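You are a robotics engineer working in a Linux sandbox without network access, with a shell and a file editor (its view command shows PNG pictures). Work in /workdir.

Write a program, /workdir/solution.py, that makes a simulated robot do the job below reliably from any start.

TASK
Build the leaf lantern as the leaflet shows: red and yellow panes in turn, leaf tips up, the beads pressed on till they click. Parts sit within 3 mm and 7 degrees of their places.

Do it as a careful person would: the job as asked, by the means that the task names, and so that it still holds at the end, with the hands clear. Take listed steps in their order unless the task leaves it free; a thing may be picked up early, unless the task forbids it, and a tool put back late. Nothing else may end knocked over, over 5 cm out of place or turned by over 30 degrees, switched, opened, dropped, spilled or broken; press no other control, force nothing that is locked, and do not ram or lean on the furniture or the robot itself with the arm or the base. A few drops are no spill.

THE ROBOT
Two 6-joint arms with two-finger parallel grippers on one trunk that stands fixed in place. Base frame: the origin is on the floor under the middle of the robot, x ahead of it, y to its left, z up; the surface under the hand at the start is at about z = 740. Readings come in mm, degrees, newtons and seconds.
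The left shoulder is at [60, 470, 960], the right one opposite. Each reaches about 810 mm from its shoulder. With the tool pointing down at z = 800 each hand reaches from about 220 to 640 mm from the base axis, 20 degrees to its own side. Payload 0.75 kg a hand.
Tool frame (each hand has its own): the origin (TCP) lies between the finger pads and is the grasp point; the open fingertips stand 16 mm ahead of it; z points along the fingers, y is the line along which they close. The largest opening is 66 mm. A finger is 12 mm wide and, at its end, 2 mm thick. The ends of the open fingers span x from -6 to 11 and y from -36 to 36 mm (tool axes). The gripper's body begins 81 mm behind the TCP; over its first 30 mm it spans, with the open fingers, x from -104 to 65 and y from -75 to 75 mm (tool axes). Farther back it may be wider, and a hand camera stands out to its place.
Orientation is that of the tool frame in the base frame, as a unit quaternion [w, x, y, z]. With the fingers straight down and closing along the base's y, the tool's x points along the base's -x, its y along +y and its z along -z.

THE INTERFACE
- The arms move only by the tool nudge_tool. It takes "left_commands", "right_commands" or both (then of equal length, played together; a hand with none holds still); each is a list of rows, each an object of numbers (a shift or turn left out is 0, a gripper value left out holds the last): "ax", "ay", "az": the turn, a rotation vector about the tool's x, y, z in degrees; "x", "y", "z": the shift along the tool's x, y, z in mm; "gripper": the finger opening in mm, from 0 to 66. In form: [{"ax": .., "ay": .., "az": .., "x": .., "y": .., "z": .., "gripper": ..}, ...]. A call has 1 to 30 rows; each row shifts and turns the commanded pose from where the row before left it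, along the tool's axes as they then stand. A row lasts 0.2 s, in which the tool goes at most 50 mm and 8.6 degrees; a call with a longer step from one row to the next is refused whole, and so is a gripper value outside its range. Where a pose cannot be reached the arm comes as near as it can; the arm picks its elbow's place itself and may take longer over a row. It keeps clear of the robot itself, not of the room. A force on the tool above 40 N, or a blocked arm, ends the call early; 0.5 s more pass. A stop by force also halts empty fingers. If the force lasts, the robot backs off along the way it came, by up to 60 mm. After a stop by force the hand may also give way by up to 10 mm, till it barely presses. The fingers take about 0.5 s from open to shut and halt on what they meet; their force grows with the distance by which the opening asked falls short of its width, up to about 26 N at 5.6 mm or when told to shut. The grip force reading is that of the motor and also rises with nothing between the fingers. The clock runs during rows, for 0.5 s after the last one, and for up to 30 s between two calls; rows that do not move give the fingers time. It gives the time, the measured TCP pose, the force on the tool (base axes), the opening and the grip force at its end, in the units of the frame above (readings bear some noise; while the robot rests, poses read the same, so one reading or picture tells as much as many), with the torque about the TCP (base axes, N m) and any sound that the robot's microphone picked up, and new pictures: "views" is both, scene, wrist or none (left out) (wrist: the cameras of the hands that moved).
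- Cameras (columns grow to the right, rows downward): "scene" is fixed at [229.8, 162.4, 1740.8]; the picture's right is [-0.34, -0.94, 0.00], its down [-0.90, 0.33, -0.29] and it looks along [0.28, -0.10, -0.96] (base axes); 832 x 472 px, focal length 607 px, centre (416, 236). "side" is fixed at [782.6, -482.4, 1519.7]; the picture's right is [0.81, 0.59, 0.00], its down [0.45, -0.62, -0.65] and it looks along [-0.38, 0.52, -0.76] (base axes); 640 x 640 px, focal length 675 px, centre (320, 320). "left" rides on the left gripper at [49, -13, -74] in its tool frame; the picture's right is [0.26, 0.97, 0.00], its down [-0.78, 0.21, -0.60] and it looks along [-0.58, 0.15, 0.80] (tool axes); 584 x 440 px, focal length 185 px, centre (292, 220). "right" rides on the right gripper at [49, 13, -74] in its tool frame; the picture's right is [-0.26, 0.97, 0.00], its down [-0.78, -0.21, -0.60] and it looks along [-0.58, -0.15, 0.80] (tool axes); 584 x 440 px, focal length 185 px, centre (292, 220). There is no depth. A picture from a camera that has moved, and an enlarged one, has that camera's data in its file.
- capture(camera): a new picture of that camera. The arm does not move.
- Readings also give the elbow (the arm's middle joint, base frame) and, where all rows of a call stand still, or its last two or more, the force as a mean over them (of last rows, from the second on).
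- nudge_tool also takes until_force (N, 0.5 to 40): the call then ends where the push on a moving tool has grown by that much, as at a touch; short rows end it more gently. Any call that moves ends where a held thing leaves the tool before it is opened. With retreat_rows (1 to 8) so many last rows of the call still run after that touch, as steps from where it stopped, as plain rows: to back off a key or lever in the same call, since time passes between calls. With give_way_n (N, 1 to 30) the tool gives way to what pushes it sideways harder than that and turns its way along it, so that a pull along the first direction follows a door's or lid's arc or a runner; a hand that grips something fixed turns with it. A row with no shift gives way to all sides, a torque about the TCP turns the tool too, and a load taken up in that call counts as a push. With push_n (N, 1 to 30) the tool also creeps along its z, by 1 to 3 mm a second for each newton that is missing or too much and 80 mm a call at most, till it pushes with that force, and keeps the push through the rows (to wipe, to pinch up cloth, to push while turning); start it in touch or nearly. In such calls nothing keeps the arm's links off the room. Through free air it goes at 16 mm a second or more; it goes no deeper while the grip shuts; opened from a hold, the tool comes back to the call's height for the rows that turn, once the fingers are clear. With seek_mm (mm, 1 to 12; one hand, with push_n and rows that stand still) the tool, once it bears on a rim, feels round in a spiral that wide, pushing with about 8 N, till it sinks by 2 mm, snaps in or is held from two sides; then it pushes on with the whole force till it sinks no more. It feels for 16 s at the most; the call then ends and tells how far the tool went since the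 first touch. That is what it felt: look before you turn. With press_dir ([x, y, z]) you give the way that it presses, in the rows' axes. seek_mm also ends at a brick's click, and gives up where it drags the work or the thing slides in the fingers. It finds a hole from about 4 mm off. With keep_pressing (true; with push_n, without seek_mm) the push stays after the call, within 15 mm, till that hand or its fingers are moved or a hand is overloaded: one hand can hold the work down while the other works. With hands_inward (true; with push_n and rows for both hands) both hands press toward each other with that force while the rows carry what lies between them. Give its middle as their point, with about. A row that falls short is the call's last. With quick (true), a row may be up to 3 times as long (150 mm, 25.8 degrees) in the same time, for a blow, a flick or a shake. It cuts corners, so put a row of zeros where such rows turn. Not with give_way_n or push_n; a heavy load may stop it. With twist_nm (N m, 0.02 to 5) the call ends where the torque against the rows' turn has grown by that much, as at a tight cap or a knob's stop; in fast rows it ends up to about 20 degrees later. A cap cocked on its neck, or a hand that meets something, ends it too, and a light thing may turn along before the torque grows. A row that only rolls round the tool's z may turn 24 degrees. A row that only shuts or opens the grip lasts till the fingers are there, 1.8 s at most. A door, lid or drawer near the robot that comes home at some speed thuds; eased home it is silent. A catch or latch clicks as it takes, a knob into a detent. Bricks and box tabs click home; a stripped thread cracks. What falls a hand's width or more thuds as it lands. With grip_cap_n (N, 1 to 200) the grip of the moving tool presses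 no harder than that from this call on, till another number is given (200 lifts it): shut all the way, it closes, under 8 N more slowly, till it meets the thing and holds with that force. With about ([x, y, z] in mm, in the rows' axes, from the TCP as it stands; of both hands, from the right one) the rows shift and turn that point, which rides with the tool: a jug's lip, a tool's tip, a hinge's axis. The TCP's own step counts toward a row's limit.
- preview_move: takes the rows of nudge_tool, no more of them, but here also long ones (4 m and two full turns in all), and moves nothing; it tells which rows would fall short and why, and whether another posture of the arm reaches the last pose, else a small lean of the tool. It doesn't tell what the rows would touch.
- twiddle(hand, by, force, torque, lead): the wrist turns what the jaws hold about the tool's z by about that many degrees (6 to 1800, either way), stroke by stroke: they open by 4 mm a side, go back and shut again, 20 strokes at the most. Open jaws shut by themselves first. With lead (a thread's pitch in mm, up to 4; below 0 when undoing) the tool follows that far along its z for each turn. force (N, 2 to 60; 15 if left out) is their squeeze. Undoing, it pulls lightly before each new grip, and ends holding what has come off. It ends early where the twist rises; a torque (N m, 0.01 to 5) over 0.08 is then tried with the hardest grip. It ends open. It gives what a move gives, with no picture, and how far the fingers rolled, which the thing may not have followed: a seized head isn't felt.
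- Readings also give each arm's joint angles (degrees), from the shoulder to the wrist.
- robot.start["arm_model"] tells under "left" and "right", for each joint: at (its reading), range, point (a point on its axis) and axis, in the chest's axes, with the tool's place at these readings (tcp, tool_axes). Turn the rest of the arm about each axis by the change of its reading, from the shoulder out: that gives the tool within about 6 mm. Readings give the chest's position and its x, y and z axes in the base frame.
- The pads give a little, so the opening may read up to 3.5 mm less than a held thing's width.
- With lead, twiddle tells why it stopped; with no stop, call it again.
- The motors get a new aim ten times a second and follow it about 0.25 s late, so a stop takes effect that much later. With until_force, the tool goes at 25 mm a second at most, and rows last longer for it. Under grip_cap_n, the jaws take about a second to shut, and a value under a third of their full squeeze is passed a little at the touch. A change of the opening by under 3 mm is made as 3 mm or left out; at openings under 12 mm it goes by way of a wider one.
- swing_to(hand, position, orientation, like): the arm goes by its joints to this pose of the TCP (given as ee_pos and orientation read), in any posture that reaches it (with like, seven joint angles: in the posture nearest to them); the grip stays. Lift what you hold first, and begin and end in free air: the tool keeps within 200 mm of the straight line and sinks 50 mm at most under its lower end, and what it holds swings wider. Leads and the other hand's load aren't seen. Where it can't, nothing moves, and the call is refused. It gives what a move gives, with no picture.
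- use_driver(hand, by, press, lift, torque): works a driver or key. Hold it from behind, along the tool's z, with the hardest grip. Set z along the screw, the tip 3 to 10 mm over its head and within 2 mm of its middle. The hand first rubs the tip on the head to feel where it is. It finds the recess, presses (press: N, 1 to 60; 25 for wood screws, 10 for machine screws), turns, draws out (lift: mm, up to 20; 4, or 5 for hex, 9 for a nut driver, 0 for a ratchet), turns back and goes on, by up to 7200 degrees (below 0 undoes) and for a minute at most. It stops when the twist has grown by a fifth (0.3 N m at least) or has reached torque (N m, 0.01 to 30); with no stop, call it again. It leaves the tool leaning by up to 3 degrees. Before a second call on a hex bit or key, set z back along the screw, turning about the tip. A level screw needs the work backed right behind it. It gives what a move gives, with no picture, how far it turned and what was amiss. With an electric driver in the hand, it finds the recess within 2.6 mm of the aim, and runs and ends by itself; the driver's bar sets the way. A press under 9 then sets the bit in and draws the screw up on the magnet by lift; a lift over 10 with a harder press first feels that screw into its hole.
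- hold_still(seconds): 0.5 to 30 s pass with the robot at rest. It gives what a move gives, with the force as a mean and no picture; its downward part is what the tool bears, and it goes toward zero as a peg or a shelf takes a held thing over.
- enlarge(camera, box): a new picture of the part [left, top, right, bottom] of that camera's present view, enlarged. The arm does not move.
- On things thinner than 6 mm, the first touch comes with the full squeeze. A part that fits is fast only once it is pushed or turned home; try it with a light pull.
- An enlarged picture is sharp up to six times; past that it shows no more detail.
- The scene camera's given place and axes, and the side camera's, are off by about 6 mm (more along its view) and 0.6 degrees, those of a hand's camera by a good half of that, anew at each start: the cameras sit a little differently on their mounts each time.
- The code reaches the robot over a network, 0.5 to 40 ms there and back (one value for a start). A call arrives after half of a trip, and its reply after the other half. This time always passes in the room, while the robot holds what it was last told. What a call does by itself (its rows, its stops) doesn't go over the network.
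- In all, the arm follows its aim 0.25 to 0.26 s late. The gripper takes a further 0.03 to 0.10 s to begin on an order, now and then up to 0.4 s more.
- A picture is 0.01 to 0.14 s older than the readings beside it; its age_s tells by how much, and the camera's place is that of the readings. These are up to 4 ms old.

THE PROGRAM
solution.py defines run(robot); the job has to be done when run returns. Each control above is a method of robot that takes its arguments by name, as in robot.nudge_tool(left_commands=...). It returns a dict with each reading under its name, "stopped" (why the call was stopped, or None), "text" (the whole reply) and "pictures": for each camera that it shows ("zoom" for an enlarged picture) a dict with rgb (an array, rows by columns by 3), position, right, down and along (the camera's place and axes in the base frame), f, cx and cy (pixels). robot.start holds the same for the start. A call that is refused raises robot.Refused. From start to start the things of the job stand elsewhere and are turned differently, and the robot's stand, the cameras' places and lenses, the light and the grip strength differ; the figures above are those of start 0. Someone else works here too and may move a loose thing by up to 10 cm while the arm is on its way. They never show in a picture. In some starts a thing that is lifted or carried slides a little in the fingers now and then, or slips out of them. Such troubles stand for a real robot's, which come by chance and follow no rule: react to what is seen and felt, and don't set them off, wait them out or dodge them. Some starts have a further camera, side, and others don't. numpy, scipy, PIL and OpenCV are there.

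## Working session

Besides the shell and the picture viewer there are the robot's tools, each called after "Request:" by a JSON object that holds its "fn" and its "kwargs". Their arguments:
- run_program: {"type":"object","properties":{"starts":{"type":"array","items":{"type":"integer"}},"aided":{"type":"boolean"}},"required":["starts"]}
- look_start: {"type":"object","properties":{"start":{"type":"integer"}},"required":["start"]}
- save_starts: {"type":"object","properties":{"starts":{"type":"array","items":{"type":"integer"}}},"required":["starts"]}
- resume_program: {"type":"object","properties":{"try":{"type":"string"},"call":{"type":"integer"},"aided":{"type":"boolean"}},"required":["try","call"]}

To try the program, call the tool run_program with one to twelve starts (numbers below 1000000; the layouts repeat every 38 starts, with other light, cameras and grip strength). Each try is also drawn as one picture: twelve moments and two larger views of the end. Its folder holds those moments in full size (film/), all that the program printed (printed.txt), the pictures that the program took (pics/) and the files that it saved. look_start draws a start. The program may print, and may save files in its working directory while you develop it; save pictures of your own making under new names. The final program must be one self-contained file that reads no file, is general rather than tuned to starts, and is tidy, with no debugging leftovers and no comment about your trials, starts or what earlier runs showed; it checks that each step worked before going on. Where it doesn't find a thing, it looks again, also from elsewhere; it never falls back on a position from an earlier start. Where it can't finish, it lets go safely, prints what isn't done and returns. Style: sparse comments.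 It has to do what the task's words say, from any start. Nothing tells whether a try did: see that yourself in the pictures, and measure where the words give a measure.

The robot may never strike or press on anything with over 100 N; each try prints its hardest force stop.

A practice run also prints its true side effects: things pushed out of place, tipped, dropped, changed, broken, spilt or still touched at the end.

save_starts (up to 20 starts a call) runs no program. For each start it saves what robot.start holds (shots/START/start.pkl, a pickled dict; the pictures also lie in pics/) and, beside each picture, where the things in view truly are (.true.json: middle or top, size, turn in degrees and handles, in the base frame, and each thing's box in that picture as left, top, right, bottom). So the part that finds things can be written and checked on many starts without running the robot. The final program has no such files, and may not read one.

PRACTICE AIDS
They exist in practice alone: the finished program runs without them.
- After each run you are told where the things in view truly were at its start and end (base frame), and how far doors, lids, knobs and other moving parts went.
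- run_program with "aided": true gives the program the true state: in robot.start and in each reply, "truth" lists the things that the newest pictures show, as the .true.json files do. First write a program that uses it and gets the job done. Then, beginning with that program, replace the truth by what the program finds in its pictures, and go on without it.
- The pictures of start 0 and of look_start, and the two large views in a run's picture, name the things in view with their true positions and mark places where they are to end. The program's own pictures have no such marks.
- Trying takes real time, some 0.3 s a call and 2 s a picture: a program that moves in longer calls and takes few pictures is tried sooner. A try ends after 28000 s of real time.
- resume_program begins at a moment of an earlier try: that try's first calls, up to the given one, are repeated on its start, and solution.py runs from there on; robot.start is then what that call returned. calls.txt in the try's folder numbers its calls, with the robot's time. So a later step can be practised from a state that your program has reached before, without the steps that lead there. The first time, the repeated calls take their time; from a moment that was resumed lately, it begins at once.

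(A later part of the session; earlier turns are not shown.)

```bash
cd /workdir; cat src/f_bench.py src/g_plan.py src/h_moves.py
```

```text
# ---------------------------------------------------------------- the bench

# A way for a thing to rest. Its cues are colours (None for a pane's own) at heights, each with a radius;
# good is the share of its outline that has to show.
Posture = collections.namedtuple("Posture", "pose cues yaws good", defaults=[0.42])
ON_SIDE, OVER = turn(EY, -90), turn(EY, 180)
ALL_ROUND, SIXTH = range(0, 360, 30), range(0, 60, 15)
POSTURES = {
    BASE: [Posture(np.eye(4), [("wood", BASE_TOP, 35)], SIXTH)],
    POST: [Posture(shift(z=1), [("brown", z, 3) for z in (30, 55, 80, 100)], (0, 30))],
    ROOF: [Posture(np.eye(4), [("brown", 17, 6), ("brown", 29, 6), ("wood", ROOF_THICK, 25)], SIXTH)],
    LIGHT: [Posture(np.eye(4), [("white", 17, 9)], [0])],
    PANE: [Posture(np.eye(4), [(None, z, 3) for z in (40, 50, 75)], range(0, 180, 30))],
    BEAD: [Posture(np.eye(4), [("orange", 6, 4)], [0], 0.33)],
}


def nearest_views(views, point, most=6):
    views = [v for v in views if v.shows(v.project(point))]
    return sorted(views, key=lambda v: np.linalg.norm(v.T[:3, 3] - point) / v.f)[:most]


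def groove_heading(views, post):
    """A standing post's heading, from the three notches in its top."""
    pts, total = post.T[:3, 3] + ring(6, POST_TOP, 72), np.zeros(72)
    for view in nearest_views(views, pts.mean(0), 8):
        px, eye = view.project(pts), view.T[:3, 3]
        shown = view.shows(px) & ~hidden(eye, pts, post.solids[2:], 0.7)
        if shown.mean() > 0.6:
            tone = tones(view.colours(px[None])[0])
            odd = np.minimum(np.linalg.norm(tone - np.median(tone[shown], 0), axis=1), 0.6)
            total += shown * (odd - odd[shown].mean()) * (view.f / np.linalg.norm(eye - pts[0])) ** 2
    return np.angle(total @ np.exp(15j * RAD * np.arange(72))) / 3 / RAD - 60


def hollowness(views, bead, height, outward):
    """How much darker the middle of a bead's end is than its rim, by each view that faces it, and how squarely."""
    for view in views:
        pts = apply(bead.T, np.r_[ring(1.2, height, 12), ring(4.3, height, 12)])
        facing = outward * bead.T[:3, 2] @ unit(view.T[:3, 3] - pts.mean(0))
        if facing > 0.25 and view.shows(view.project(pts)).all():
            light = tones(view.colours(view.project(pts)[None])[0])[:, 2]
            yield np.median(light[12:]) - np.median(light[:12]), facing


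class Bench:
    """What is known of the mat and the things on it."""

    def __init__(self, views, trunk):
        xs, ys = np.arange(150, 800, 3.0), np.arange(-700, 800, 3.0)
        labels, count = ndimage.label(ndimage.binary_opening(mosaic(views, "green", 0, xs, ys)[0] > 0.5))
        if not count:
            raise Trouble("the mat was not found")
        i, j = np.nonzero(labels == np.argmax(np.bincount(labels[labels > 0])))
        self.low, self.high = np.array([xs[i.min()], ys[j.min()]]), np.array([xs[i.max()], ys[j.max()]])
        (x0, y0), (x1, y1) = self.low - 2, self.high + 2
        leaflet = np.r_[block((x1 + 10, x1 + 300), (y0, y1), (TABLE,)), block((x1 + 165, x1 + 300), (y0, y1), (270,))]
        self.fixed = trunk + [(Solid(pts), np.eye(4)) for pts in (
            block((x0, x1), (y0, y1), (-60, 0)), block((-400, 900), (-900, 900), (-200, TABLE)), leaflet,
            block((x0, x1 + 100), (y1 + 45, y1 + 700), (TABLE, 40)))]
        self.things = []

    def grounds(self, xy, unsure=0.0):
        """The levels on which a thing may stand there."""
        inside = min((xy[:2] - self.low).min(), (self.high - xy[:2]).min()) + 1
        return [z for z, possible in ((0.0, inside >= -unsure), (TABLE, inside < unsure)) if possible]

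    def spread(self, shares):
        """Two points across the mat at each of these shares of its length."""
        return [np.r_[self.low + (self.high - self.low) * (u, v), 30] for v in shares for u in (0.25, 0.75)]

    def all(self, kind, colour=None):
        return [t for t in self.things if t.kind is kind and colour in (None, t.colour)]

    def solids(self, *but):
        return [s for t in self.things if t not in but for s in t.solids]

    def refit(self, thing, views, shifts, turns, blockers=()):
        middle = shift(*thing.middle)
        found = fit([thing], views, self.solids(thing) + list(blockers), middle, doubt(shifts, turns))
        return found._replace(T=found.T @ inv(middle) @ thing.T)

    def pose_bead(self, bead, views):
        """Fit a bead that may stand either way up or lie; its hole tells its foot. Also how clear that is."""
        centred = shift(z=-BEAD_HIGH / 2)
        bead.T = self.refit(bead, views, (4, 4, 4), (0, 0, 0)).T
        middle = shift(*bead.middle)
        fits = []
        for R in [np.eye(4), OVER] + [turn(EZ, yaw) @ ON_SIDE for yaw in ALL_ROUND]:
            bead.T = middle @ R @ centred
            fits.append(self.refit(bead, views, (1, 1, 1), (9, 9, 9)))
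        bead.T = max(fits, key=lambda f: f.share).T
        votes = [outward * facing * (0.35 - min(darker, 0.7)) for height, outward in ((0, -1), (BEAD_HIGH, 1))
                 for darker, facing in hollowness(views, bead, height, outward)]
        if sum(votes) < 0:
            bead.T = bead.T @ inv(centred) @ OVER @ centred
        found = self.refit(bead, views, (1, 1, 1), (6, 6, 6))
        bead.T = found.T
        axis = found.T[:3, 2]
        steady = EZ * np.sign(axis[2]) if abs(axis[2]) > 0.98 else unit(axis * (1, 1, 0)) if abs(axis[2]) < 0.15 else axis
        middle = bead.middle
        level = min(self.grounds(middle, 8), key=lambda z: abs(z + BEAD_HIGH / 2 - middle[2]))
        if abs(level + BEAD_HIGH / 2 - middle[2]) < 2.5:
            middle[2] = level + BEAD_HIGH / 2
        bead.T = shift(*middle) @ frame(rot(np.cross(axis, steady)) @ found.T[:3, :3]) @ centred
        return found.share, abs(sum(votes))

    def find(self, views, kind, wanted, colour=None):
        """Things of a kind, not known yet, that the views show."""
        xs, ys = (np.arange(a - 80, b + 80, 2.0) for a, b in zip(self.low, self.high))
        region = np.outer((xs > self.low[0] - 50) & (xs < self.high[0] + 15), (ys > self.low[1] - 60) & (ys < self.high[1] + 45))
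        found = []
        for posture in POSTURES[kind]:
            score = np.prod([ndimage.gaussian_filter(mosaic(views, name or colour, z, xs, ys, self.solids())[0], radius / 2)
                             for name, z, radius in posture.cues], 0) ** (1 / len(posture.cues))
            size = posture.cues[0][2]
            score = (score - ndimage.gaussian_filter(score, size * 2)) * region
            for x, y, value in peaks(score, xs, ys, 10 + size, 0.12, 2 * wanted + 5):
                if len(found) == wanted:
                    break
                tries = [Thing(kind, upright((x, y, z), yaw) @ posture.pose, colour)
                         for yaw in posture.yaws for z in self.grounds(np.array([x, y]), 12)]
                near = nearest_views(views, tries[0].middle)
                spread, tilt = 2 + size / 3, 1.5 * (kind is PANE)
                best = max((self.refit(t, near, (spread, spread, 0), (tilt, tilt, 10 * (len(posture.yaws) > 1))) for t in tries),
                           key=lambda f: f.share)
                thing = Thing(kind, best.T, colour)
                if kind is POST and lean(thing.T) < 10:
                    thing.T = upright(thing.T[:3, 3], groove_heading(views, thing))
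                    thing.T = self.refit(thing, near, (0.5, 0.5, 0), (0, 0, 7)).T
                P('   cand',kind.name,x,y,round(value,2),best.T[:3,3],round(heading(thing.T)),round(best.share,2),best.count)  # dev
                if best.share > posture.good and not any(np.linalg.norm(t.middle - thing.middle) < 13 for t in self.things):
                    found.append(thing)
                    self.things.append(thing)
        return found

    def add_holders(self):
        """The racks and stands under the posts and panes."""
        posts = self.all(POST)
        for post in posts:
            to = min((p.middle - post.middle for p in posts if p is not post), key=np.linalg.norm, default=EY)
            self.things.append(Thing(RACK, upright(post.T[:3, 3], math.degrees(math.atan2(to[1], to[0])))))
        self.things += [Thing(STAND, pane.T) for pane in self.all(PANE)]


# ---------------------------------------------------------------- planning

# A grasp's pose is the tool's in the thing's frame; slack is how much less room than usual will do for it.
Grasp = collections.namedtuple("Grasp", "name pose width opening cost slack", defaults=[0])
# The fitting: how high over its place the part meets its seat, how high it is clear of it, how far it may slide home.
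Handling = collections.namedtuple("Handling", "grasps turns entry clear drops lift hands")
Step = collections.namedtuple("Step", "verb arm grasp T")
STAND_OFF, ROOMY, TRANSFER = 45.0, 16.0, 5.0


def grasps(points, yaws, tilts, width, opening, pad, cost=0.0):
    return [Grasp((p, yaw, tilt), pointing(p, yaw, tilt) @ shift(-pad[0], 0, -pad[1]), width, opening,
                  cost + 0.2 * i + abs(tilt) / 90) for i, p in enumerate(points) for yaw in yaws for tilt in tilts]


def turns(count):
    return np.array([turn(EZ, 360 * k / count) for k in range(count)])


TILTS = (0, 15, 30, 42, 52, 62)
HANDLING = {
    LIGHT: Handling(grasps([(0, 0, 13)], [0], TILTS[:5], 38, 54, (3, 12)), turns(24), RECESS, RECESS + 5, [0], 15, False),
    POST: Handling(grasps([(0, 0, 85), (0, 0, 60), (0, 0, 32)], [30, 90], TILTS + (-25, 90, -90), 16, 32, (1.5, 5)),
                   turns(3), TENON, TENON + 5, [0], 20, True),
    PANE: Handling(grasps([(0, 0, 76), (0, 13, 78), (0, -14, 74), (0, -16, 40), (0, -16, 20)], [90], TILTS + (-25, 72, 90), 3, 18, (2, 8))
                   + grasps([(0, 0, 77), (0, 0, 45), (0, 0, 22)], [0], TILTS + (90, -90), PANE_WIDE, 66, (2, 10), 1.0),
                   turns(2), POST_TOP - TENON, PIN_TOP - TENON + 5, [0, 8, 16, 24, 32, 40, 48], 20, True),
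    ROOF: Handling(grasps([(0, 0, 26.5)], [0, 15, 30, 45], TILTS[:5], 26, 46, (2, 7)),
                   turns(6), PIN_TOP - POST_TOP, PIN_TOP - POST_TOP + 6, [0], 15, False),
    BEAD: Handling(grasps([(0, 0, BEAD_HIGH / 2)], [0], range(-165, 181, 15), 15.6, 29, (2.5, 12.5)),
                   turns(24), PIN_TOP - POST_TOP - ROOF_THICK, PIN_TOP - POST_TOP - ROOF_THICK + 5, [0], 15, False),
}


def strain(q):
    """How ill a posture suits fine work."""
    q = np.degrees(q)
    return 1.5 * soft(q[2], 55, 15) ** 2 + 1.5 * soft(q[4], 45, 12) ** 2 + abs(q[3]) / 150 + abs(q[5]) / 300


def awkward(tool):
    """A cost for slanted fingers, more so with the camera on their upper side."""
    return 1.2 * abs(tool[2, 0]) ** 2 + 2.5 * max(tool[2, 0], 0) + 8 * abs(tool[2, 1])


def wrist_within(arm, tools, reach=597):
    wrists = tools[..., :3, :3] @ arm.chain.wrist_in_tool + tools[..., :3, 3]
    return np.linalg.norm(wrists - apply(arm.cal.stand(), arm.chain.shoulder), axis=-1) < reach


def postures(arm, grasp, kind, T, rise):
    """The thing's like-looking poses at T that the arm reaches with this grasp, also that much higher; best first."""
    poses, found, margins = T @ HANDLING[kind].turns, [], (17 - 3 * grasp.slack, 13 - 2 * grasp.slack)
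    tools = poses @ grasp.pose
    fine = (tools[:, 2, 2] < -0.4 + grasp.slack / 10) & (np.abs(tools[:, 2, 1]) < 0.2)
    fine &= wrist_within(arm, raised(tools, rise), 602 + 2 * grasp.slack)
    for pose, tool in zip(poses[fine], tools[fine]):
        low, high = arm.reachable(tool, *margins), arm.reachable(raised(tool, rise), *margins)
        if low is not None and high is not None and arm.reachable(tool @ shift(z=-STAND_OFF), 8, 6) is not None:
            found.append((max(strain(low), strain(high)) + awkward(tool), pose))
    return sorted(found, key=lambda f: f[0])


def tightness(arm, grasp, tool, rise, obstacles):
    """A cost for little room round the hand as it opens, backs off or rises; None if there is none."""
    least = 6.0
    for opening, T in ([(grasp.opening, tool @ shift(z=-d)) for d in (0, 15, 30, STAND_OFF)]
                       + [(grasp.width, raised(tool, z)) for z in (0, 12, rise)]):
        least = obstacles.room(arm.hand.cloud(opening), T, least)
        if least < 1 - 0.7 * grasp.slack:
            return None
    return (6 - least) / 4


def taking(arm, grasp, kind, T, obstacles, lift):
    """The best way to take up or set down a thing at T with this grasp: its cost and the thing's pose."""
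    best = None
    for cost, pose in postures(arm, grasp, kind, T, lift):
        if best is None or cost + 0.4 < best[0]:
            tight = tightness(arm, grasp, pose @ grasp.pose, lift, obstacles)
            if tight is not None and (best is None or cost + tight < best[0]):
                best = cost + tight, pose
    return best


def seating(arm, grasp, kind, pose, obstacles, limit=99.0):
    """The cost, if under the limit, of fitting a part in this very pose, and how far it is to slide home."""
    best, handling = None, HANDLING[kind]
    for drop in handling.drops:
        if drop / 20 + 0.4 < limit:
            tight = tightness(arm, grasp, raised(pose @ grasp.pose, drop), handling.clear - drop, obstacles)
            if tight is not None and drop / 20 + tight < limit:
                limit = drop / 20 + tight
                best = limit, drop
    return best


def fitting(arm, grasp, kind, T, obstacles):
    """The best way to fit a part at T with this grasp: its cost and the part's pose."""
    best = None
    for cost, pose in postures(arm, grasp, kind, T, HANDLING[kind].clear):
        seat = seating(arm, grasp, kind, pose, obstacles, (best[0] if best else 99) - cost)
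        if seat:
            best = cost + seat[0], pose
    return best and (best[0] + grasp.cost, best[1])


def handing(giver, held, taker, grasp, kind):
    """The best meeting of two hands on a thing: its cost, the giver's pose, and the thing's as the taker sees it."""
    best, sign = None, 1 if giver.side == "left" else -1
    hand = Obstacles(giver.hand.solids(np.eye(4), held.opening))
    for twist in HANDLING[kind].turns:
        across = inv(held.pose) @ twist @ grasp.pose
        room = hand.room(taker.hand.cloud(grasp.opening), across, 24)
        if room < 12 or hand.room(taker.hand.cloud(grasp.opening), across @ shift(z=-25), 24) < 12:
            continue
        tools = np.array([pointing((x, sign * 10, 250), -sign * yaw, tilt)
                          for x in (330, 400) for yaw in (20, 50, 80) for tilt in (0, 25, 50)])
        for tool in tools[wrist_within(giver, tools, 585) & wrist_within(taker, tools @ across, 585)]:
            qs = giver.reachable(tool), taker.reachable(tool @ across), taker.reachable(tool @ across @ shift(z=-STAND_OFF))
            if all(q is not None for q in qs) and (tool @ across)[2, 2] < -0.2:
                cost = (strain(qs[0]) + strain(qs[1])) / 2 + (24 - room) / 6
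                if best is None or cost < best[0]:
                    best = cost, tool, tool @ inv(held.pose) @ twist
    return best


def rests(bench, arms, thing):
    """Poses in which a thing can be set down on a free part of the mat, to be taken anew."""
    size, rim = thing.kind.radius, 30 + thing.kind.radius
    xs, ys = (np.arange(a + rim, b - rim, 10.0) for a, b in zip(bench.low, bench.high))
    spots = np.array([(x, y, 6) for x in xs for y in ys])
    free = np.min([solid.distance(apply(inv(T), spots)) for solid, T in bench.solids(thing)], 0) - size
    far = [np.linalg.norm(spots - apply(arm.cal.stand(), arm.chain.shoulder), axis=1) for arm in arms]
    for distance in (np.maximum(*far), *far):
        for spot in spots[free > 15][np.argsort((np.maximum(distance, 430) - 2 * np.minimum(free, 65))[free > 15])[:1]]:
            yield shift(*spot[:2])
            if thing.kind is BEAD:
                yield from (upright((*spot[:2], 7.8), yaw) @ ON_SIDE @ shift(z=-BEAD_HIGH / 2) for yaw in ALL_ROUND)


def route(bench, arms, things, goal, failures, slack):
    """The cheapest steps that bring one of the things to the goal, by way of the other hand or the mat if need be.

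    things gives for each the cost of choosing it; steps that have failed cost more.
    """
    kind = next(iter(things)).kind
    handling = HANDLING[kind]
    holder = next((arm for arm in arms if arm.thing in things), None)
    options = [grasp._replace(slack=slack) for grasp in handling.grasps] + ([holder.held(slack + 1)] if holder else [])
    holds = [(arm, i) for arm in arms for i in range(len(handling.grasps))]
    around = functools.cache(lambda thing: Obstacles(bench.fixed + bench.solids(thing)))
    seated = Obstacles(bench.fixed + bench.solids(*[t for t in things if t.sunk or holder]))
    spots = functools.cache(lambda thing: list(rests(bench, arms, thing)))
    fits = functools.cache(lambda arm, i: fitting(arm, options[i], kind, goal, seated))
    least = min([fits(*hold)[0] for hold in holds if fits(*hold)], default=None)
    if least is None:
        return None
    queue, count, done = [], itertools.count(), set()

    def rest_of(state):
        hold = state[1:] if isinstance(state[1], Arm) else None
        return 0 if state[1] == "goal" else least if not hold else min((fits(*hold) or [99])[0], least + TRANSFER)

    def push(cost, state, steps, work=None):
        if state not in done:
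            heapq.heappush(queue, (cost + rest_of(state), next(count), cost, state, steps, work))

    @functools.cache
    def on_bench(verb, thing, spot, arm, i):
        T, sunk = (thing.T, thing.sunk) if spot is None else (spots(thing)[spot], 0)
        found = taking(arm, options[i], kind, T, around(thing), handling.lift + sunk)
        return found and (found[0], [Step(verb, arm, options[i], found[1])])

    def hand_over(arm, i, j):
        found = handing(arm, options[i], arm.other, options[j], kind)
        return found and (found[0], [Step("offer", arm, options[i], found[1]), Step("take", arm.other, options[j], found[2])])

    def fit_in(arm, i):
        return fits(arm, i) and (fits(arm, i)[0], [Step("fit", arm, options[i], fits(arm, i)[1])])

    for thing in [holder.thing] if holder else things:
        push(0 if holder else things[thing], (thing, holder, len(options) - 1) if holder else (thing, None), [])
    while queue:
        _, _, cost, state, steps, work = heapq.heappop(queue)
        if state in done or cost > 4 * TRANSFER + 20 + things[state[0]]:
            continue
        if work:
            found = work()
            if found:
                shunned = sum(2 * failures[step.verb, step.arm, step.grasp.name] ** 2 for step in found[1])
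                push(cost + found[0] + shunned, state, steps + found[1])
            continue
        done.add(state)
        thing, where = state[:2]
        if where == "goal":
            return thing, steps, cost
        if not isinstance(where, Arm):
            for arm, i in holds:
                push(cost, (thing, arm, i), steps, functools.partial(on_bench, "take", thing, where, arm, i))
            continue
        arm, i = state[1:]
        push(cost, (thing, "goal"), steps, functools.partial(fit_in, arm, i))
        if handling.hands:
            for j in range(len(handling.grasps)):
                push(cost + TRANSFER, (thing, arm.other, j), steps, functools.partial(hand_over, arm, i, j))
        else:
            for spot in range(len(spots(thing))):
                push(cost + TRANSFER, (thing, spot), steps, functools.partial(on_bench, "rest", thing, spot, arm, i))


def best_route(*problem):
    """A route with the usual room, or with less where that saves much."""
    best = None
    for slack in (0, 1, 2):
        if best is None or len(best[1]) > 4:
            found = route(*problem, slack)
            if found and (best is None or found[2] + 4 * slack < best[2]):
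                best = found[0], found[1], found[2] + 4 * slack
    return best


# ---------------------------------------------------------------- moving about

SIGHTS = [(0, 0), (0, 30), (0, 55), (25, 0), (20, 40), (35, 35)]


def room(arm, T, obstacles, opening, enough=ROOMY + 1):
    least = obstacles.room(arm.hand.cloud(opening), T, enough)
    return obstacles.room(arm.thing.kind.cloud, T @ arm.hold, least) if arm.thing else least


def inward(arm, T):
    return unit((apply(arm.cal.stand(), arm.chain.shoulder) - T[:3, 3]) * (1, 1, 0))


def way_out(arm, T, obstacles, opening):
    """A pose with room all round that a straight line from T reaches."""
    start = room(arm, T, obstacles, opening)
    if start >= ROOMY:
        return T
    ways = [EZ, -T[:3, 2]] + [unit(EZ + k * inward(arm, T)) for k in (0.4, 1, 2.5)]
    for slack in (0, 3):
        for way in ways:
            for far in range(6, 220, 6):
                end = shift(*way * far) @ T
                here = room(arm, end, obstacles, opening)
                if here < min(start, 4) - 0.5 - slack or arm.reachable(end, 9, 7) is None:
                    break
                if here >= ROOMY:
                    return end
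    raise Trouble("the %s hand has no free way" % arm.side)


def way_between(arm, A, B, obstacles, opening):
    """Joint angles from one roomy pose to another, over what lies between."""
    def aside(T, up, back):
        for pull in range(0, 240, 30):
            q = arm.reachable(shift(*up * EZ + pull * inward(arm, T)) @ T @ shift(z=-back))
            if q is not None:
                return [q]
        return []

    a, b = arm.reachable(A, 3, 2), arm.reachable(B, 3, 2)
    if a is not None and b is not None:
        for up, back in ((0, 0), (35, 0), (70, 0), (0, 70), (110, 0), (60, 90), (170, 0), (0, 150), (240, 0)):
            for first, last in ((0, 0),) if up + back == 0 else ((0, 1), (1, 0), (1, 1)):
                stations = [a] + aside(A, up, back) * first + aside(B, up, back) * last + [b]
                checks = (q for p, r in zip(stations, stations[1:])
                          for q in np.linspace(p, r, 2 + int(np.abs(r - p) @ (40, 40, 25, 15, 18, 8))))
                if all(room(arm, arm.cal.tool(q), obstacles, opening) > ROOMY - 3 for q in checks):
                    return [q for p, r in zip(stations, stations[1:]) for q in arm.curved(p, r)]
    raise Trouble("the %s hand finds no way there" % arm.side)


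def vantage(arms, obstacles, pts, distances, dislike):
    """An arm and a pose that show these points; dislike gives a cost for each direction from them to the eye."""
    found, point = [], pts.mean(0)
    for arm, yaw, (tilt, ahead), far in itertools.product(arms, range(0, 360, 20), SIGHTS, distances):
        T = pointing(point, yaw, tilt) @ shift(far * math.sin(ahead * RAD), 0, -far * math.cos(ahead * RAD))
        q = arm.reachable(T, 25, 20) if wrist_within(arm, T) else None
        if q is not None:
            eye = (T @ arm.cal.lens())[:3, 3]
            found.append((strain(q) + tilt / 60 + far / 80 + 0.5 * arm.parked + dislike(unit(eye - point)), arm, T, q, eye))
    solids = [(solid, inv(back)) for solid, back in obstacles.solids if solid.distance(apply(back, [point]))[0] > 0]
    best = None
    for cost, arm, T, q, eye in sorted(found, key=lambda f: f[0]):
        if best is not None and cost > best[0]:
            break
        cost += 6 * hidden(eye, pts, solids, 0).mean()
        if best is None or cost < best[0]:
            if room(arm, T, obstacles, 66) >= ROOMY and obstacles.room(FOREARM.cloud, arm.forearm(q), 11) > 10:
                best = cost, arm, T
    return best and best[1:]


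def unlike(sights, elevation=55):
    """A dislike of views like earlier ones, and of those much steeper or flatter than this."""
    def cost(sight):
        alike = max([soft(sight @ other, 0.4, 1) for other in sights], default=0)
        return 4 * alike + abs(math.degrees(math.asin(sight[2])) - elevation) / 25
    return cost
```

```bash
cd /workdir; sed -n 1,330p src/i_job.py
```

```text
# ---------------------------------------------------------------- the job

POST_FOOT = BASE_TOP - TENON
SLOTS = {
    LIGHT: [shift(z=BASE_TOP - RECESS)],
    POST: [S @ upright((0, 0, POST_FOOT), 180) for S in SPOKES],
    PANE: [turn(EZ, 30 + 60 * k) @ shift(PIN_RING * math.cos(30 * RAD), 0, BASE_TOP) for k in range(6)],
    ROOF: [shift(z=POST_FOOT + POST_TOP)],
    BEAD: [S @ shift(z=POST_FOOT + POST_TOP + ROOF_THICK) for S in SPOKES],
}
KIT = [(BASE, 1, None), (POST, 6, None), (ROOF, 1, None), (LIGHT, 1, None), (PANE, 3, "red"), (PANE, 3, "yellow"),
       (BEAD, 6, None)]
FIRST_LOOKS = [(330, 130, 175, -20, 0), (330, 130, 170, -95, 0), (350, 150, 170, 50, 0), (440, 50, 175, -25, 25),
               (290, 270, 170, 0, -20), (450, 240, 175, -10, 15)]
NEAR, FAR = (70, 100, 140, 190), (130, 160, 200, 250)


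def corners(things):
    return np.concatenate([apply(t.T, t.kind.points) for t in things])


def apart(kind, A, B):
    """How far the corners of a thing lie apart in two poses."""
    return np.linalg.norm(apply(A, kind.points) - apply(like(kind, B, A), kind.points), axis=1).max()


def like(kind, T, goal):
    """Of the poses that look like T, the nearest to the goal."""
    poses = T @ (turns(6) if kind is BASE else HANDLING[kind].turns)
    return max(poses, key=lambda pose: np.trace(pose[:3, :3].T @ goal[:3, :3]))


def face_on(normal):
    return lambda sight: 6 * (1 - abs(sight @ normal))


class Job:
    def __init__(self, robot):
        self.arms = left, right = Arm(robot, "left"), Arm(robot, "right")
        left.other, right.other = right, left
        self.bench = self.base = self.lost = self.slot = None
        self.failures, self.costs, self.colours = collections.Counter(), {}, None

    # ------------------------------------------------------------ moving

    def obstacles(self, arm):
        return Obstacles(self.bench.fixed + self.bench.solids(arm.thing) + arm.other.solids())

    def moved(self, arm, done):
        """After a move: is all well with the arm and what it holds?"""
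        if arm.thing:
            arm.thing.T = arm.pose @ arm.hold
            if arm.width < arm.held_width - min(4, arm.held_width / 2):
                thing, arm.thing = arm.thing, None
                raise Lost(thing, "slipped out of the fingers")
        if not done:
            raise Trouble("the %s arm was stopped" % arm.side)

    def line(self, arm, T, **options):
        self.moved(arm, arm.line(T, **options))

    def settle(self, arm, T, tip=(0, 0, 0), tol=(0.6, 1.5, 0.8)):
        off = arm.settle(T, tip, tol)
        self.moved(arm, True)
        return off

    def travel(self, arm, T, opening=None, parking=False):
        if not (parking or arm.other.parked or arm.other.thing):
            self.park(arm.other)
        obstacles, width = self.obstacles(arm), opening or arm.width
        A, B = way_out(arm, arm.pose, obstacles, arm.width), way_out(arm, T, obstacles, width)
        path = way_between(arm, A, B, obstacles, max(width, arm.width))
        arm.parked = False
        if np.abs(gap(arm.pose, A)).max() > 1:
            self.line(arm, A)
        self.moved(arm, arm.follow(path, grip=opening, pause=1))
        if B is not T:
            self.line(arm, T, pause=1)

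    def park(self, arm):
        sign = 1 if arm.side == "left" else -1
        T = pointing((280, sign * 440, 270), -sign * 20)
        if self.bench:
            self.travel(arm, T, None if arm.thing else 66, parking=True)
        else:
            arm.follow(arm.curved(arm.q, arm.reachable(T)))
        arm.parked = True

    def go_see(self, pts, distances, dislike, busy=()):
        """Bring a free hand to where its camera shows these points, and tell which; None if none gets there."""
        free = [arm for arm in self.arms if not arm.thing]
        busy = list(busy) + [s for arm in self.arms if arm.thing for s in arm.solids()]
        found = vantage(free, Obstacles(self.bench.fixed + self.bench.solids() + busy), pts, distances, dislike)
        if found:
            self.travel(*found, 66)
            return found[0]

    # ------------------------------------------------------------ finding things

    def look(self, arm, *closer):
        """A picture, and enlarged ones of these sets of points."""
        view = arm.capture()
        return [view] + [zoom for pts in closer if (zoom := arm.enlarge(view, pts))]

    def survey(self):
        """Calibrate both arms on the mat's grid, and find the kit."""
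        views = []
        for arm in self.arms:
            arm.rest()
        for arm, sign in zip(self.arms, (1, -1)):
            self.park(arm.other)
            if arm.other.locks:
                arm.cal.x[12:18] = arm.other.cal.x[12:18]
            for x, y, z, yaw, tilt in FIRST_LOOKS:
                arm.follow(arm.curved(arm.q, arm.reachable(pointing((x, sign * y, z), sign * yaw, tilt))), pause=1)
                views.append(arm.capture())
            arm.parked = False
            if arm.locks < 3:
                raise Trouble("the mat's grid was not found")
        views = [v for v in views if v.locked]
        for attempt in range(4):
            self.bench = Bench(views, self.arms[0].trunk())
            self.bench.fixed.append((Solid(block((0, 900), (-900, 900), (0, 135))), np.eye(4)))
            views += self.sweep(self.bench.spread((0.04, 0.25, 0.5, 0.75, 0.92) if attempt else (0.04, 0.85)), views)
            self.bench = Bench(views, self.arms[0].trunk())
            missing = [kind.name for kind in self.find_missing(views) if kind is not BEAD]
            if not missing:
                self.bench.add_holders()
                return
        raise Trouble("not all of the kit was found: " + ", ".join(missing))

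    def sweep(self, points, before):
        """A picture of each of these places, from a new side."""
        views = []
        for point in points:
            seen = [unit(w.T[:3, 3] - point) for w in before + views if w.shows(w.project(point))]
            if arm := self.go_see(point + ring(9), FAR, unlike(seen, 65)):
                views += self.look(arm)
        return views

    def find_missing(self, views):
        """Look in the views for what the kit lacks, and tell which kinds it still lacks."""
        bench, lacking = self.bench, []
        for kind, count, colour in KIT:
            wanted = count - len(bench.all(kind, colour))
            if wanted and len(bench.find(views, kind, wanted, colour)) < wanted:
                lacking.append(kind)
        for base in bench.all(BASE):
            if self.base not in (None, base):
                self.put_lantern(like(BASE, base.T, self.base.T))
                bench.things[bench.things.index(base)] = self.base
            self.base = self.base or base
        return lacking

    def search(self, kind, near=None):
        """Look for missing things of a kind: first round where one was, then all over the bench."""
        for arm in self.arms:
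            if arm.thing and not arm.parked:
                self.park(arm)
        rounds = [self.bench.spread(shares) for shares in ((0.04, 0.25), (0.5, 0.75, 0.92), (0, 0.2, 0.4), (0.6, 0.8, 1))]
        if near is not None:
            rounds.insert(0, (*near[:2], 20) + ring(35, 0, 3))
        views = []
        for points in rounds:
            views += self.sweep(points, views)
            lacking = self.find_missing(views)
            P('  search', kind.name, [k.name for k in lacking]); TR(self.arms[0].robot)  # dev
            if kind not in lacking:
                break
        SHOW('search', views, self.bench.all(kind)[-1:] or [self.base], [])  # dev

    def examine(self, bead):
        """See from close by how a bead lies."""
        views, sights, share = [], [], 0
        for n in range(4):
            arm = self.go_see(bead.middle + ring(6), NEAR, unlike(sights, 48))
            if not arm:
                break
            views.append(self.look(arm, bead.middle + block((-17, 17), (-17, 17), (-14, 14)))[-1])
            sights.append(unit(views[-1].T[:3, 3] - bead.middle))
            if n:
                share, clarity = self.bench.pose_bead(bead, views)
                P('  examine', bead.middle, round(lean(bead.T)), round(share, 2), round(clarity, 2))  # dev
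                SHOW('examine', views, [bead], self.bench.solids(bead))  # dev
                if share < 0.3 or clarity > 0.15:
                    break
        if share < 0.3:
            raise Lost(bead, "is not where it was")
        bead.sure = True

    def locate(self, arm, thing):
        """Look again at a thing that is about to be taken."""
        views, before = self.look(arm, corners([thing])), thing.T
        tilt, yaw = (1.5, 1) if thing.kind is PANE else (0.7, 4)
        if arm.other.thing is thing:
            found = self.bench.refit(thing, views, (2, 2, 2), (2, 2, 2), arm.other.solids())
        else:
            found = self.bench.refit(thing, views, (1.2, 1.2, 0.2), (tilt, tilt, yaw))
            if found.share < (0.4 if thing.kind in (PANE, BEAD) else 0.6):
                wide = self.bench.refit(thing, views, (7, 7, 0.2), (tilt, tilt, 12))
                found = wide if wide.share > found.share + 0.1 else found
        P('  locate', thing.kind.name, gap(before, found.T) / DEG, round(found.share, 2), found.count, views[0].locked)  # dev
        SHOW('locate', views, [Thing(thing.kind, found.T)], self.bench.solids(thing))  # dev
        if found.count > 20 and found.share < 0.28:
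            raise Trouble("the offered part was not seen") if arm.other.thing is thing else Lost(thing, "is not where it was")
        thing.T = found.T
        if apart(thing.kind, before, found.T) > 9:
            raise Trouble("the %s has moved" % thing.kind.name)

    def feel_hold(self, arm, views):
        """Measure how the thing lies in the fingers."""
        thing, tool = arm.thing, arm.pose
        thing.T, pad = tool @ arm.hold, tool @ shift(2, 0, 8)
        blockers = self.bench.solids(thing)
        found, wide = (fit([thing], views, blockers, pad, doubt(*spread, tool))
                       for spread in (((1.2, 0.5, 1.2), (0.7, 2, 1)), ((5, 0.5, 5), (1, 10, 2))))
        found = wide if wide.share > found.share + 0.06 else found
        P('  hold', thing.kind.name, gap(inv(tool) @ pad, inv(tool) @ found.T) / DEG, round(found.share, 2), round(wide.share, 2), found.count, len(views))  # dev
        thing.T = found.T @ inv(pad) @ thing.T
        SHOW('hold', views, [thing], blockers)  # dev
        arm.hold = inv(tool) @ thing.T

    def lantern(self):
        return [t for t in self.bench.things if t is not self.base and t.slot is not None] + [self.base]

    def put_lantern(self, T):
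        move = T @ inv(self.base.T)
        for part in self.lantern():
            part.T = T if part is self.base else move @ part.T

    def feel_lantern(self, views):
        """Measure where the base and the parts on it are."""
        parts, before = self.lantern(), self.base.T
        blockers = self.bench.solids(*parts)
        found = fit(parts, views, blockers, before, doubt((0.6, 0.6, 0.15), (0.03, 0.03, 0.5)))
        if found.share < 0.5:
            wide = fit(parts, views, blockers, before, doubt((6, 6, 0.15), (0.03, 0.03, 5)))
            found = wide if wide.share > found.share + 0.1 else found
        P('  lantern', gap(before, found.T) / DEG, round(found.share, 2), found.count, views[0].locked)  # dev
        if found.count > 40:
            if found.share < 0.2:
                SHOW('nolantern', views, parts, blockers)  # dev
                raise Lost(self.base, "is not where it was")
            self.put_lantern(upright((*found.T[:2, 3], before[2, 3]), heading(found.T)))
        SHOW('lantern', views, parts, blockers)  # dev

    def watch(self, arm, pts, but=None):
        """A close picture of these points at the lantern, its camera's place set right by the lantern itself."""
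        view = self.look(arm, pts)[-1]
        view.mask(arm.other.solids())
        parts = [part for part in self.lantern() if part is not but]
        found = fit(parts, [view], self.bench.solids(*parts), self.base.T, doubt((2.5, 2.5, 1.5), (0.05, 0.05, 0.5)))
        P('  watch', gap(self.base.T, found.T) / DEG, round(found.share, 2), found.count)  # dev
        view.T = self.base.T @ inv(found.T) @ view.T
        return [view] if found.share > 0.3 else []

    # ------------------------------------------------------------ handling

    def take(self, thing, arm, grasp, pose):
        thing.T = like(thing.kind, thing.T, pose)
        giver = arm.other if arm.other.thing is thing else None
        self.travel(arm, thing.T @ grasp.pose @ shift(z=-STAND_OFF), grasp.opening)
        self.locate(arm, thing)
        self.line(arm, thing.T @ grasp.pose @ shift(z=-20), step=12)
        self.settle(arm, thing.T @ grasp.pose @ shift(z=-20), tol=(1.2, 2, 1.5))
        self.locate(arm, thing)
        self.line(arm, thing.T @ grasp.pose, step=8)
        off = self.settle(arm, thing.T @ grasp.pose, tol=(0.8, 1, 1))
        seen = gap(inv(grasp.pose), inv(arm.pose) @ thing.T)
        width = arm.grip(0)
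        P('  grip', arm.side, width, round(off, 2), seen / DEG)  # dev
        if not grasp.width - min(4, grasp.width * 0.7) < width < grasp.width + 2:
            self.let_go(arm, grasp)
            thing.sure = thing.kind is not BEAD
            raise Trouble("the fingers missed the " + thing.kind.name)
        arm.thing, arm.grasp, arm.held_width = thing, grasp, width
        arm.hold = turn(EY, seen[4] / RAD) @ inv(grasp.pose)
        at = apply(inv(thing.T), apply(arm.pose, (2, 0, 8)))
        arm.hold = shift(*((2, 0, 8) - apply(arm.hold, at)) * (1, 0, 1)) @ arm.hold
        lift, thing.sunk = HANDLING[thing.kind].lift + thing.sunk, 0.0
        if giver:
            self.let_go(giver, giver.grasp)
            self.park(giver)
        else:
            self.line(arm, raised(arm.pose, lift), step=8, free=False, pause=1)
        self.feel_hold(arm, self.look(arm, corners([thing])))

    def let_go(self, arm, grasp):
        arm.thing = None
        arm.send([arm.q + arm.edge(arm.q, 0)], pause=3, grip=grasp.opening)
        arm.line(arm.pose @ shift(z=-STAND_OFF), step=12, pause=1)

    def offer(self, thing, arm, grasp, tool):
        self.travel(arm, tool)
        self.feel_hold(arm, self.look(arm, corners([thing])))

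    def rest(self, thing, arm, grasp, pose):
        self.travel(arm, raised(pose, 15) @ inv(arm.hold))
        self.feel_hold(arm, self.look(arm, corners([thing])))
        self.settle(arm, raised(pose, 6) @ inv(arm.hold), tol=(3, 2, 1.5))
        self.line(arm, raised(pose, -0.7) @ inv(arm.hold), step=4, free=False)
        thing.T = shift(*thing.middle[:2] - apply(pose, thing.kind.middle)[:2]) @ pose
        thing.sure = thing.kind is not BEAD
        self.let_go(arm, grasp)

    def post_watcher(self, arm, pose):
        """Bring the free hand to watch a fitting that the holding hand's camera can't judge."""
        tools = [raised(pose, h) @ inv(arm.hold) @ shift(z=-back) for h in (0, 45, 90) for back in (0, STAND_OFF)]
        busy = [s for T in tools if (q := arm.reachable(T, 3, 2)) is not None for s in arm.solids(q)]
        if arm.thing.kind is ROOF:
            return self.go_see(apply(pose, ring(75, -25)), (190, 230, 280), unlike([], 25), busy)
        if arm.thing.kind is PANE and arm.grasp.width < PANE_WIDE / 2:
            return self.go_see(apply(pose, block((0,), (-15, 15), (112, 130, 150))), FAR, face_on(pose[:3, 0]), busy)

    def fit(self, thing, arm, grasp, pose):
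        kind, handling = thing.kind, HANDLING[thing.kind]
        place, foot = inv(self.base.T) @ pose, kind.points[kind.points[:, 2] < 1]

        def tool(height, aside=(0, 0)):
            return shift(*aside, height) @ self.base.T @ place @ inv(arm.hold)

        def measure():
            low = apply(thing.T, kind.points[kind.points[:, 2] < 25])
            views = self.look(arm, np.r_[low, low - (0, 0, 15)])
            if kind is not ROOF:
                self.feel_lantern(views)
            elif watcher:
                self.feel_lantern(self.look(watcher, corners(self.lantern())))
```

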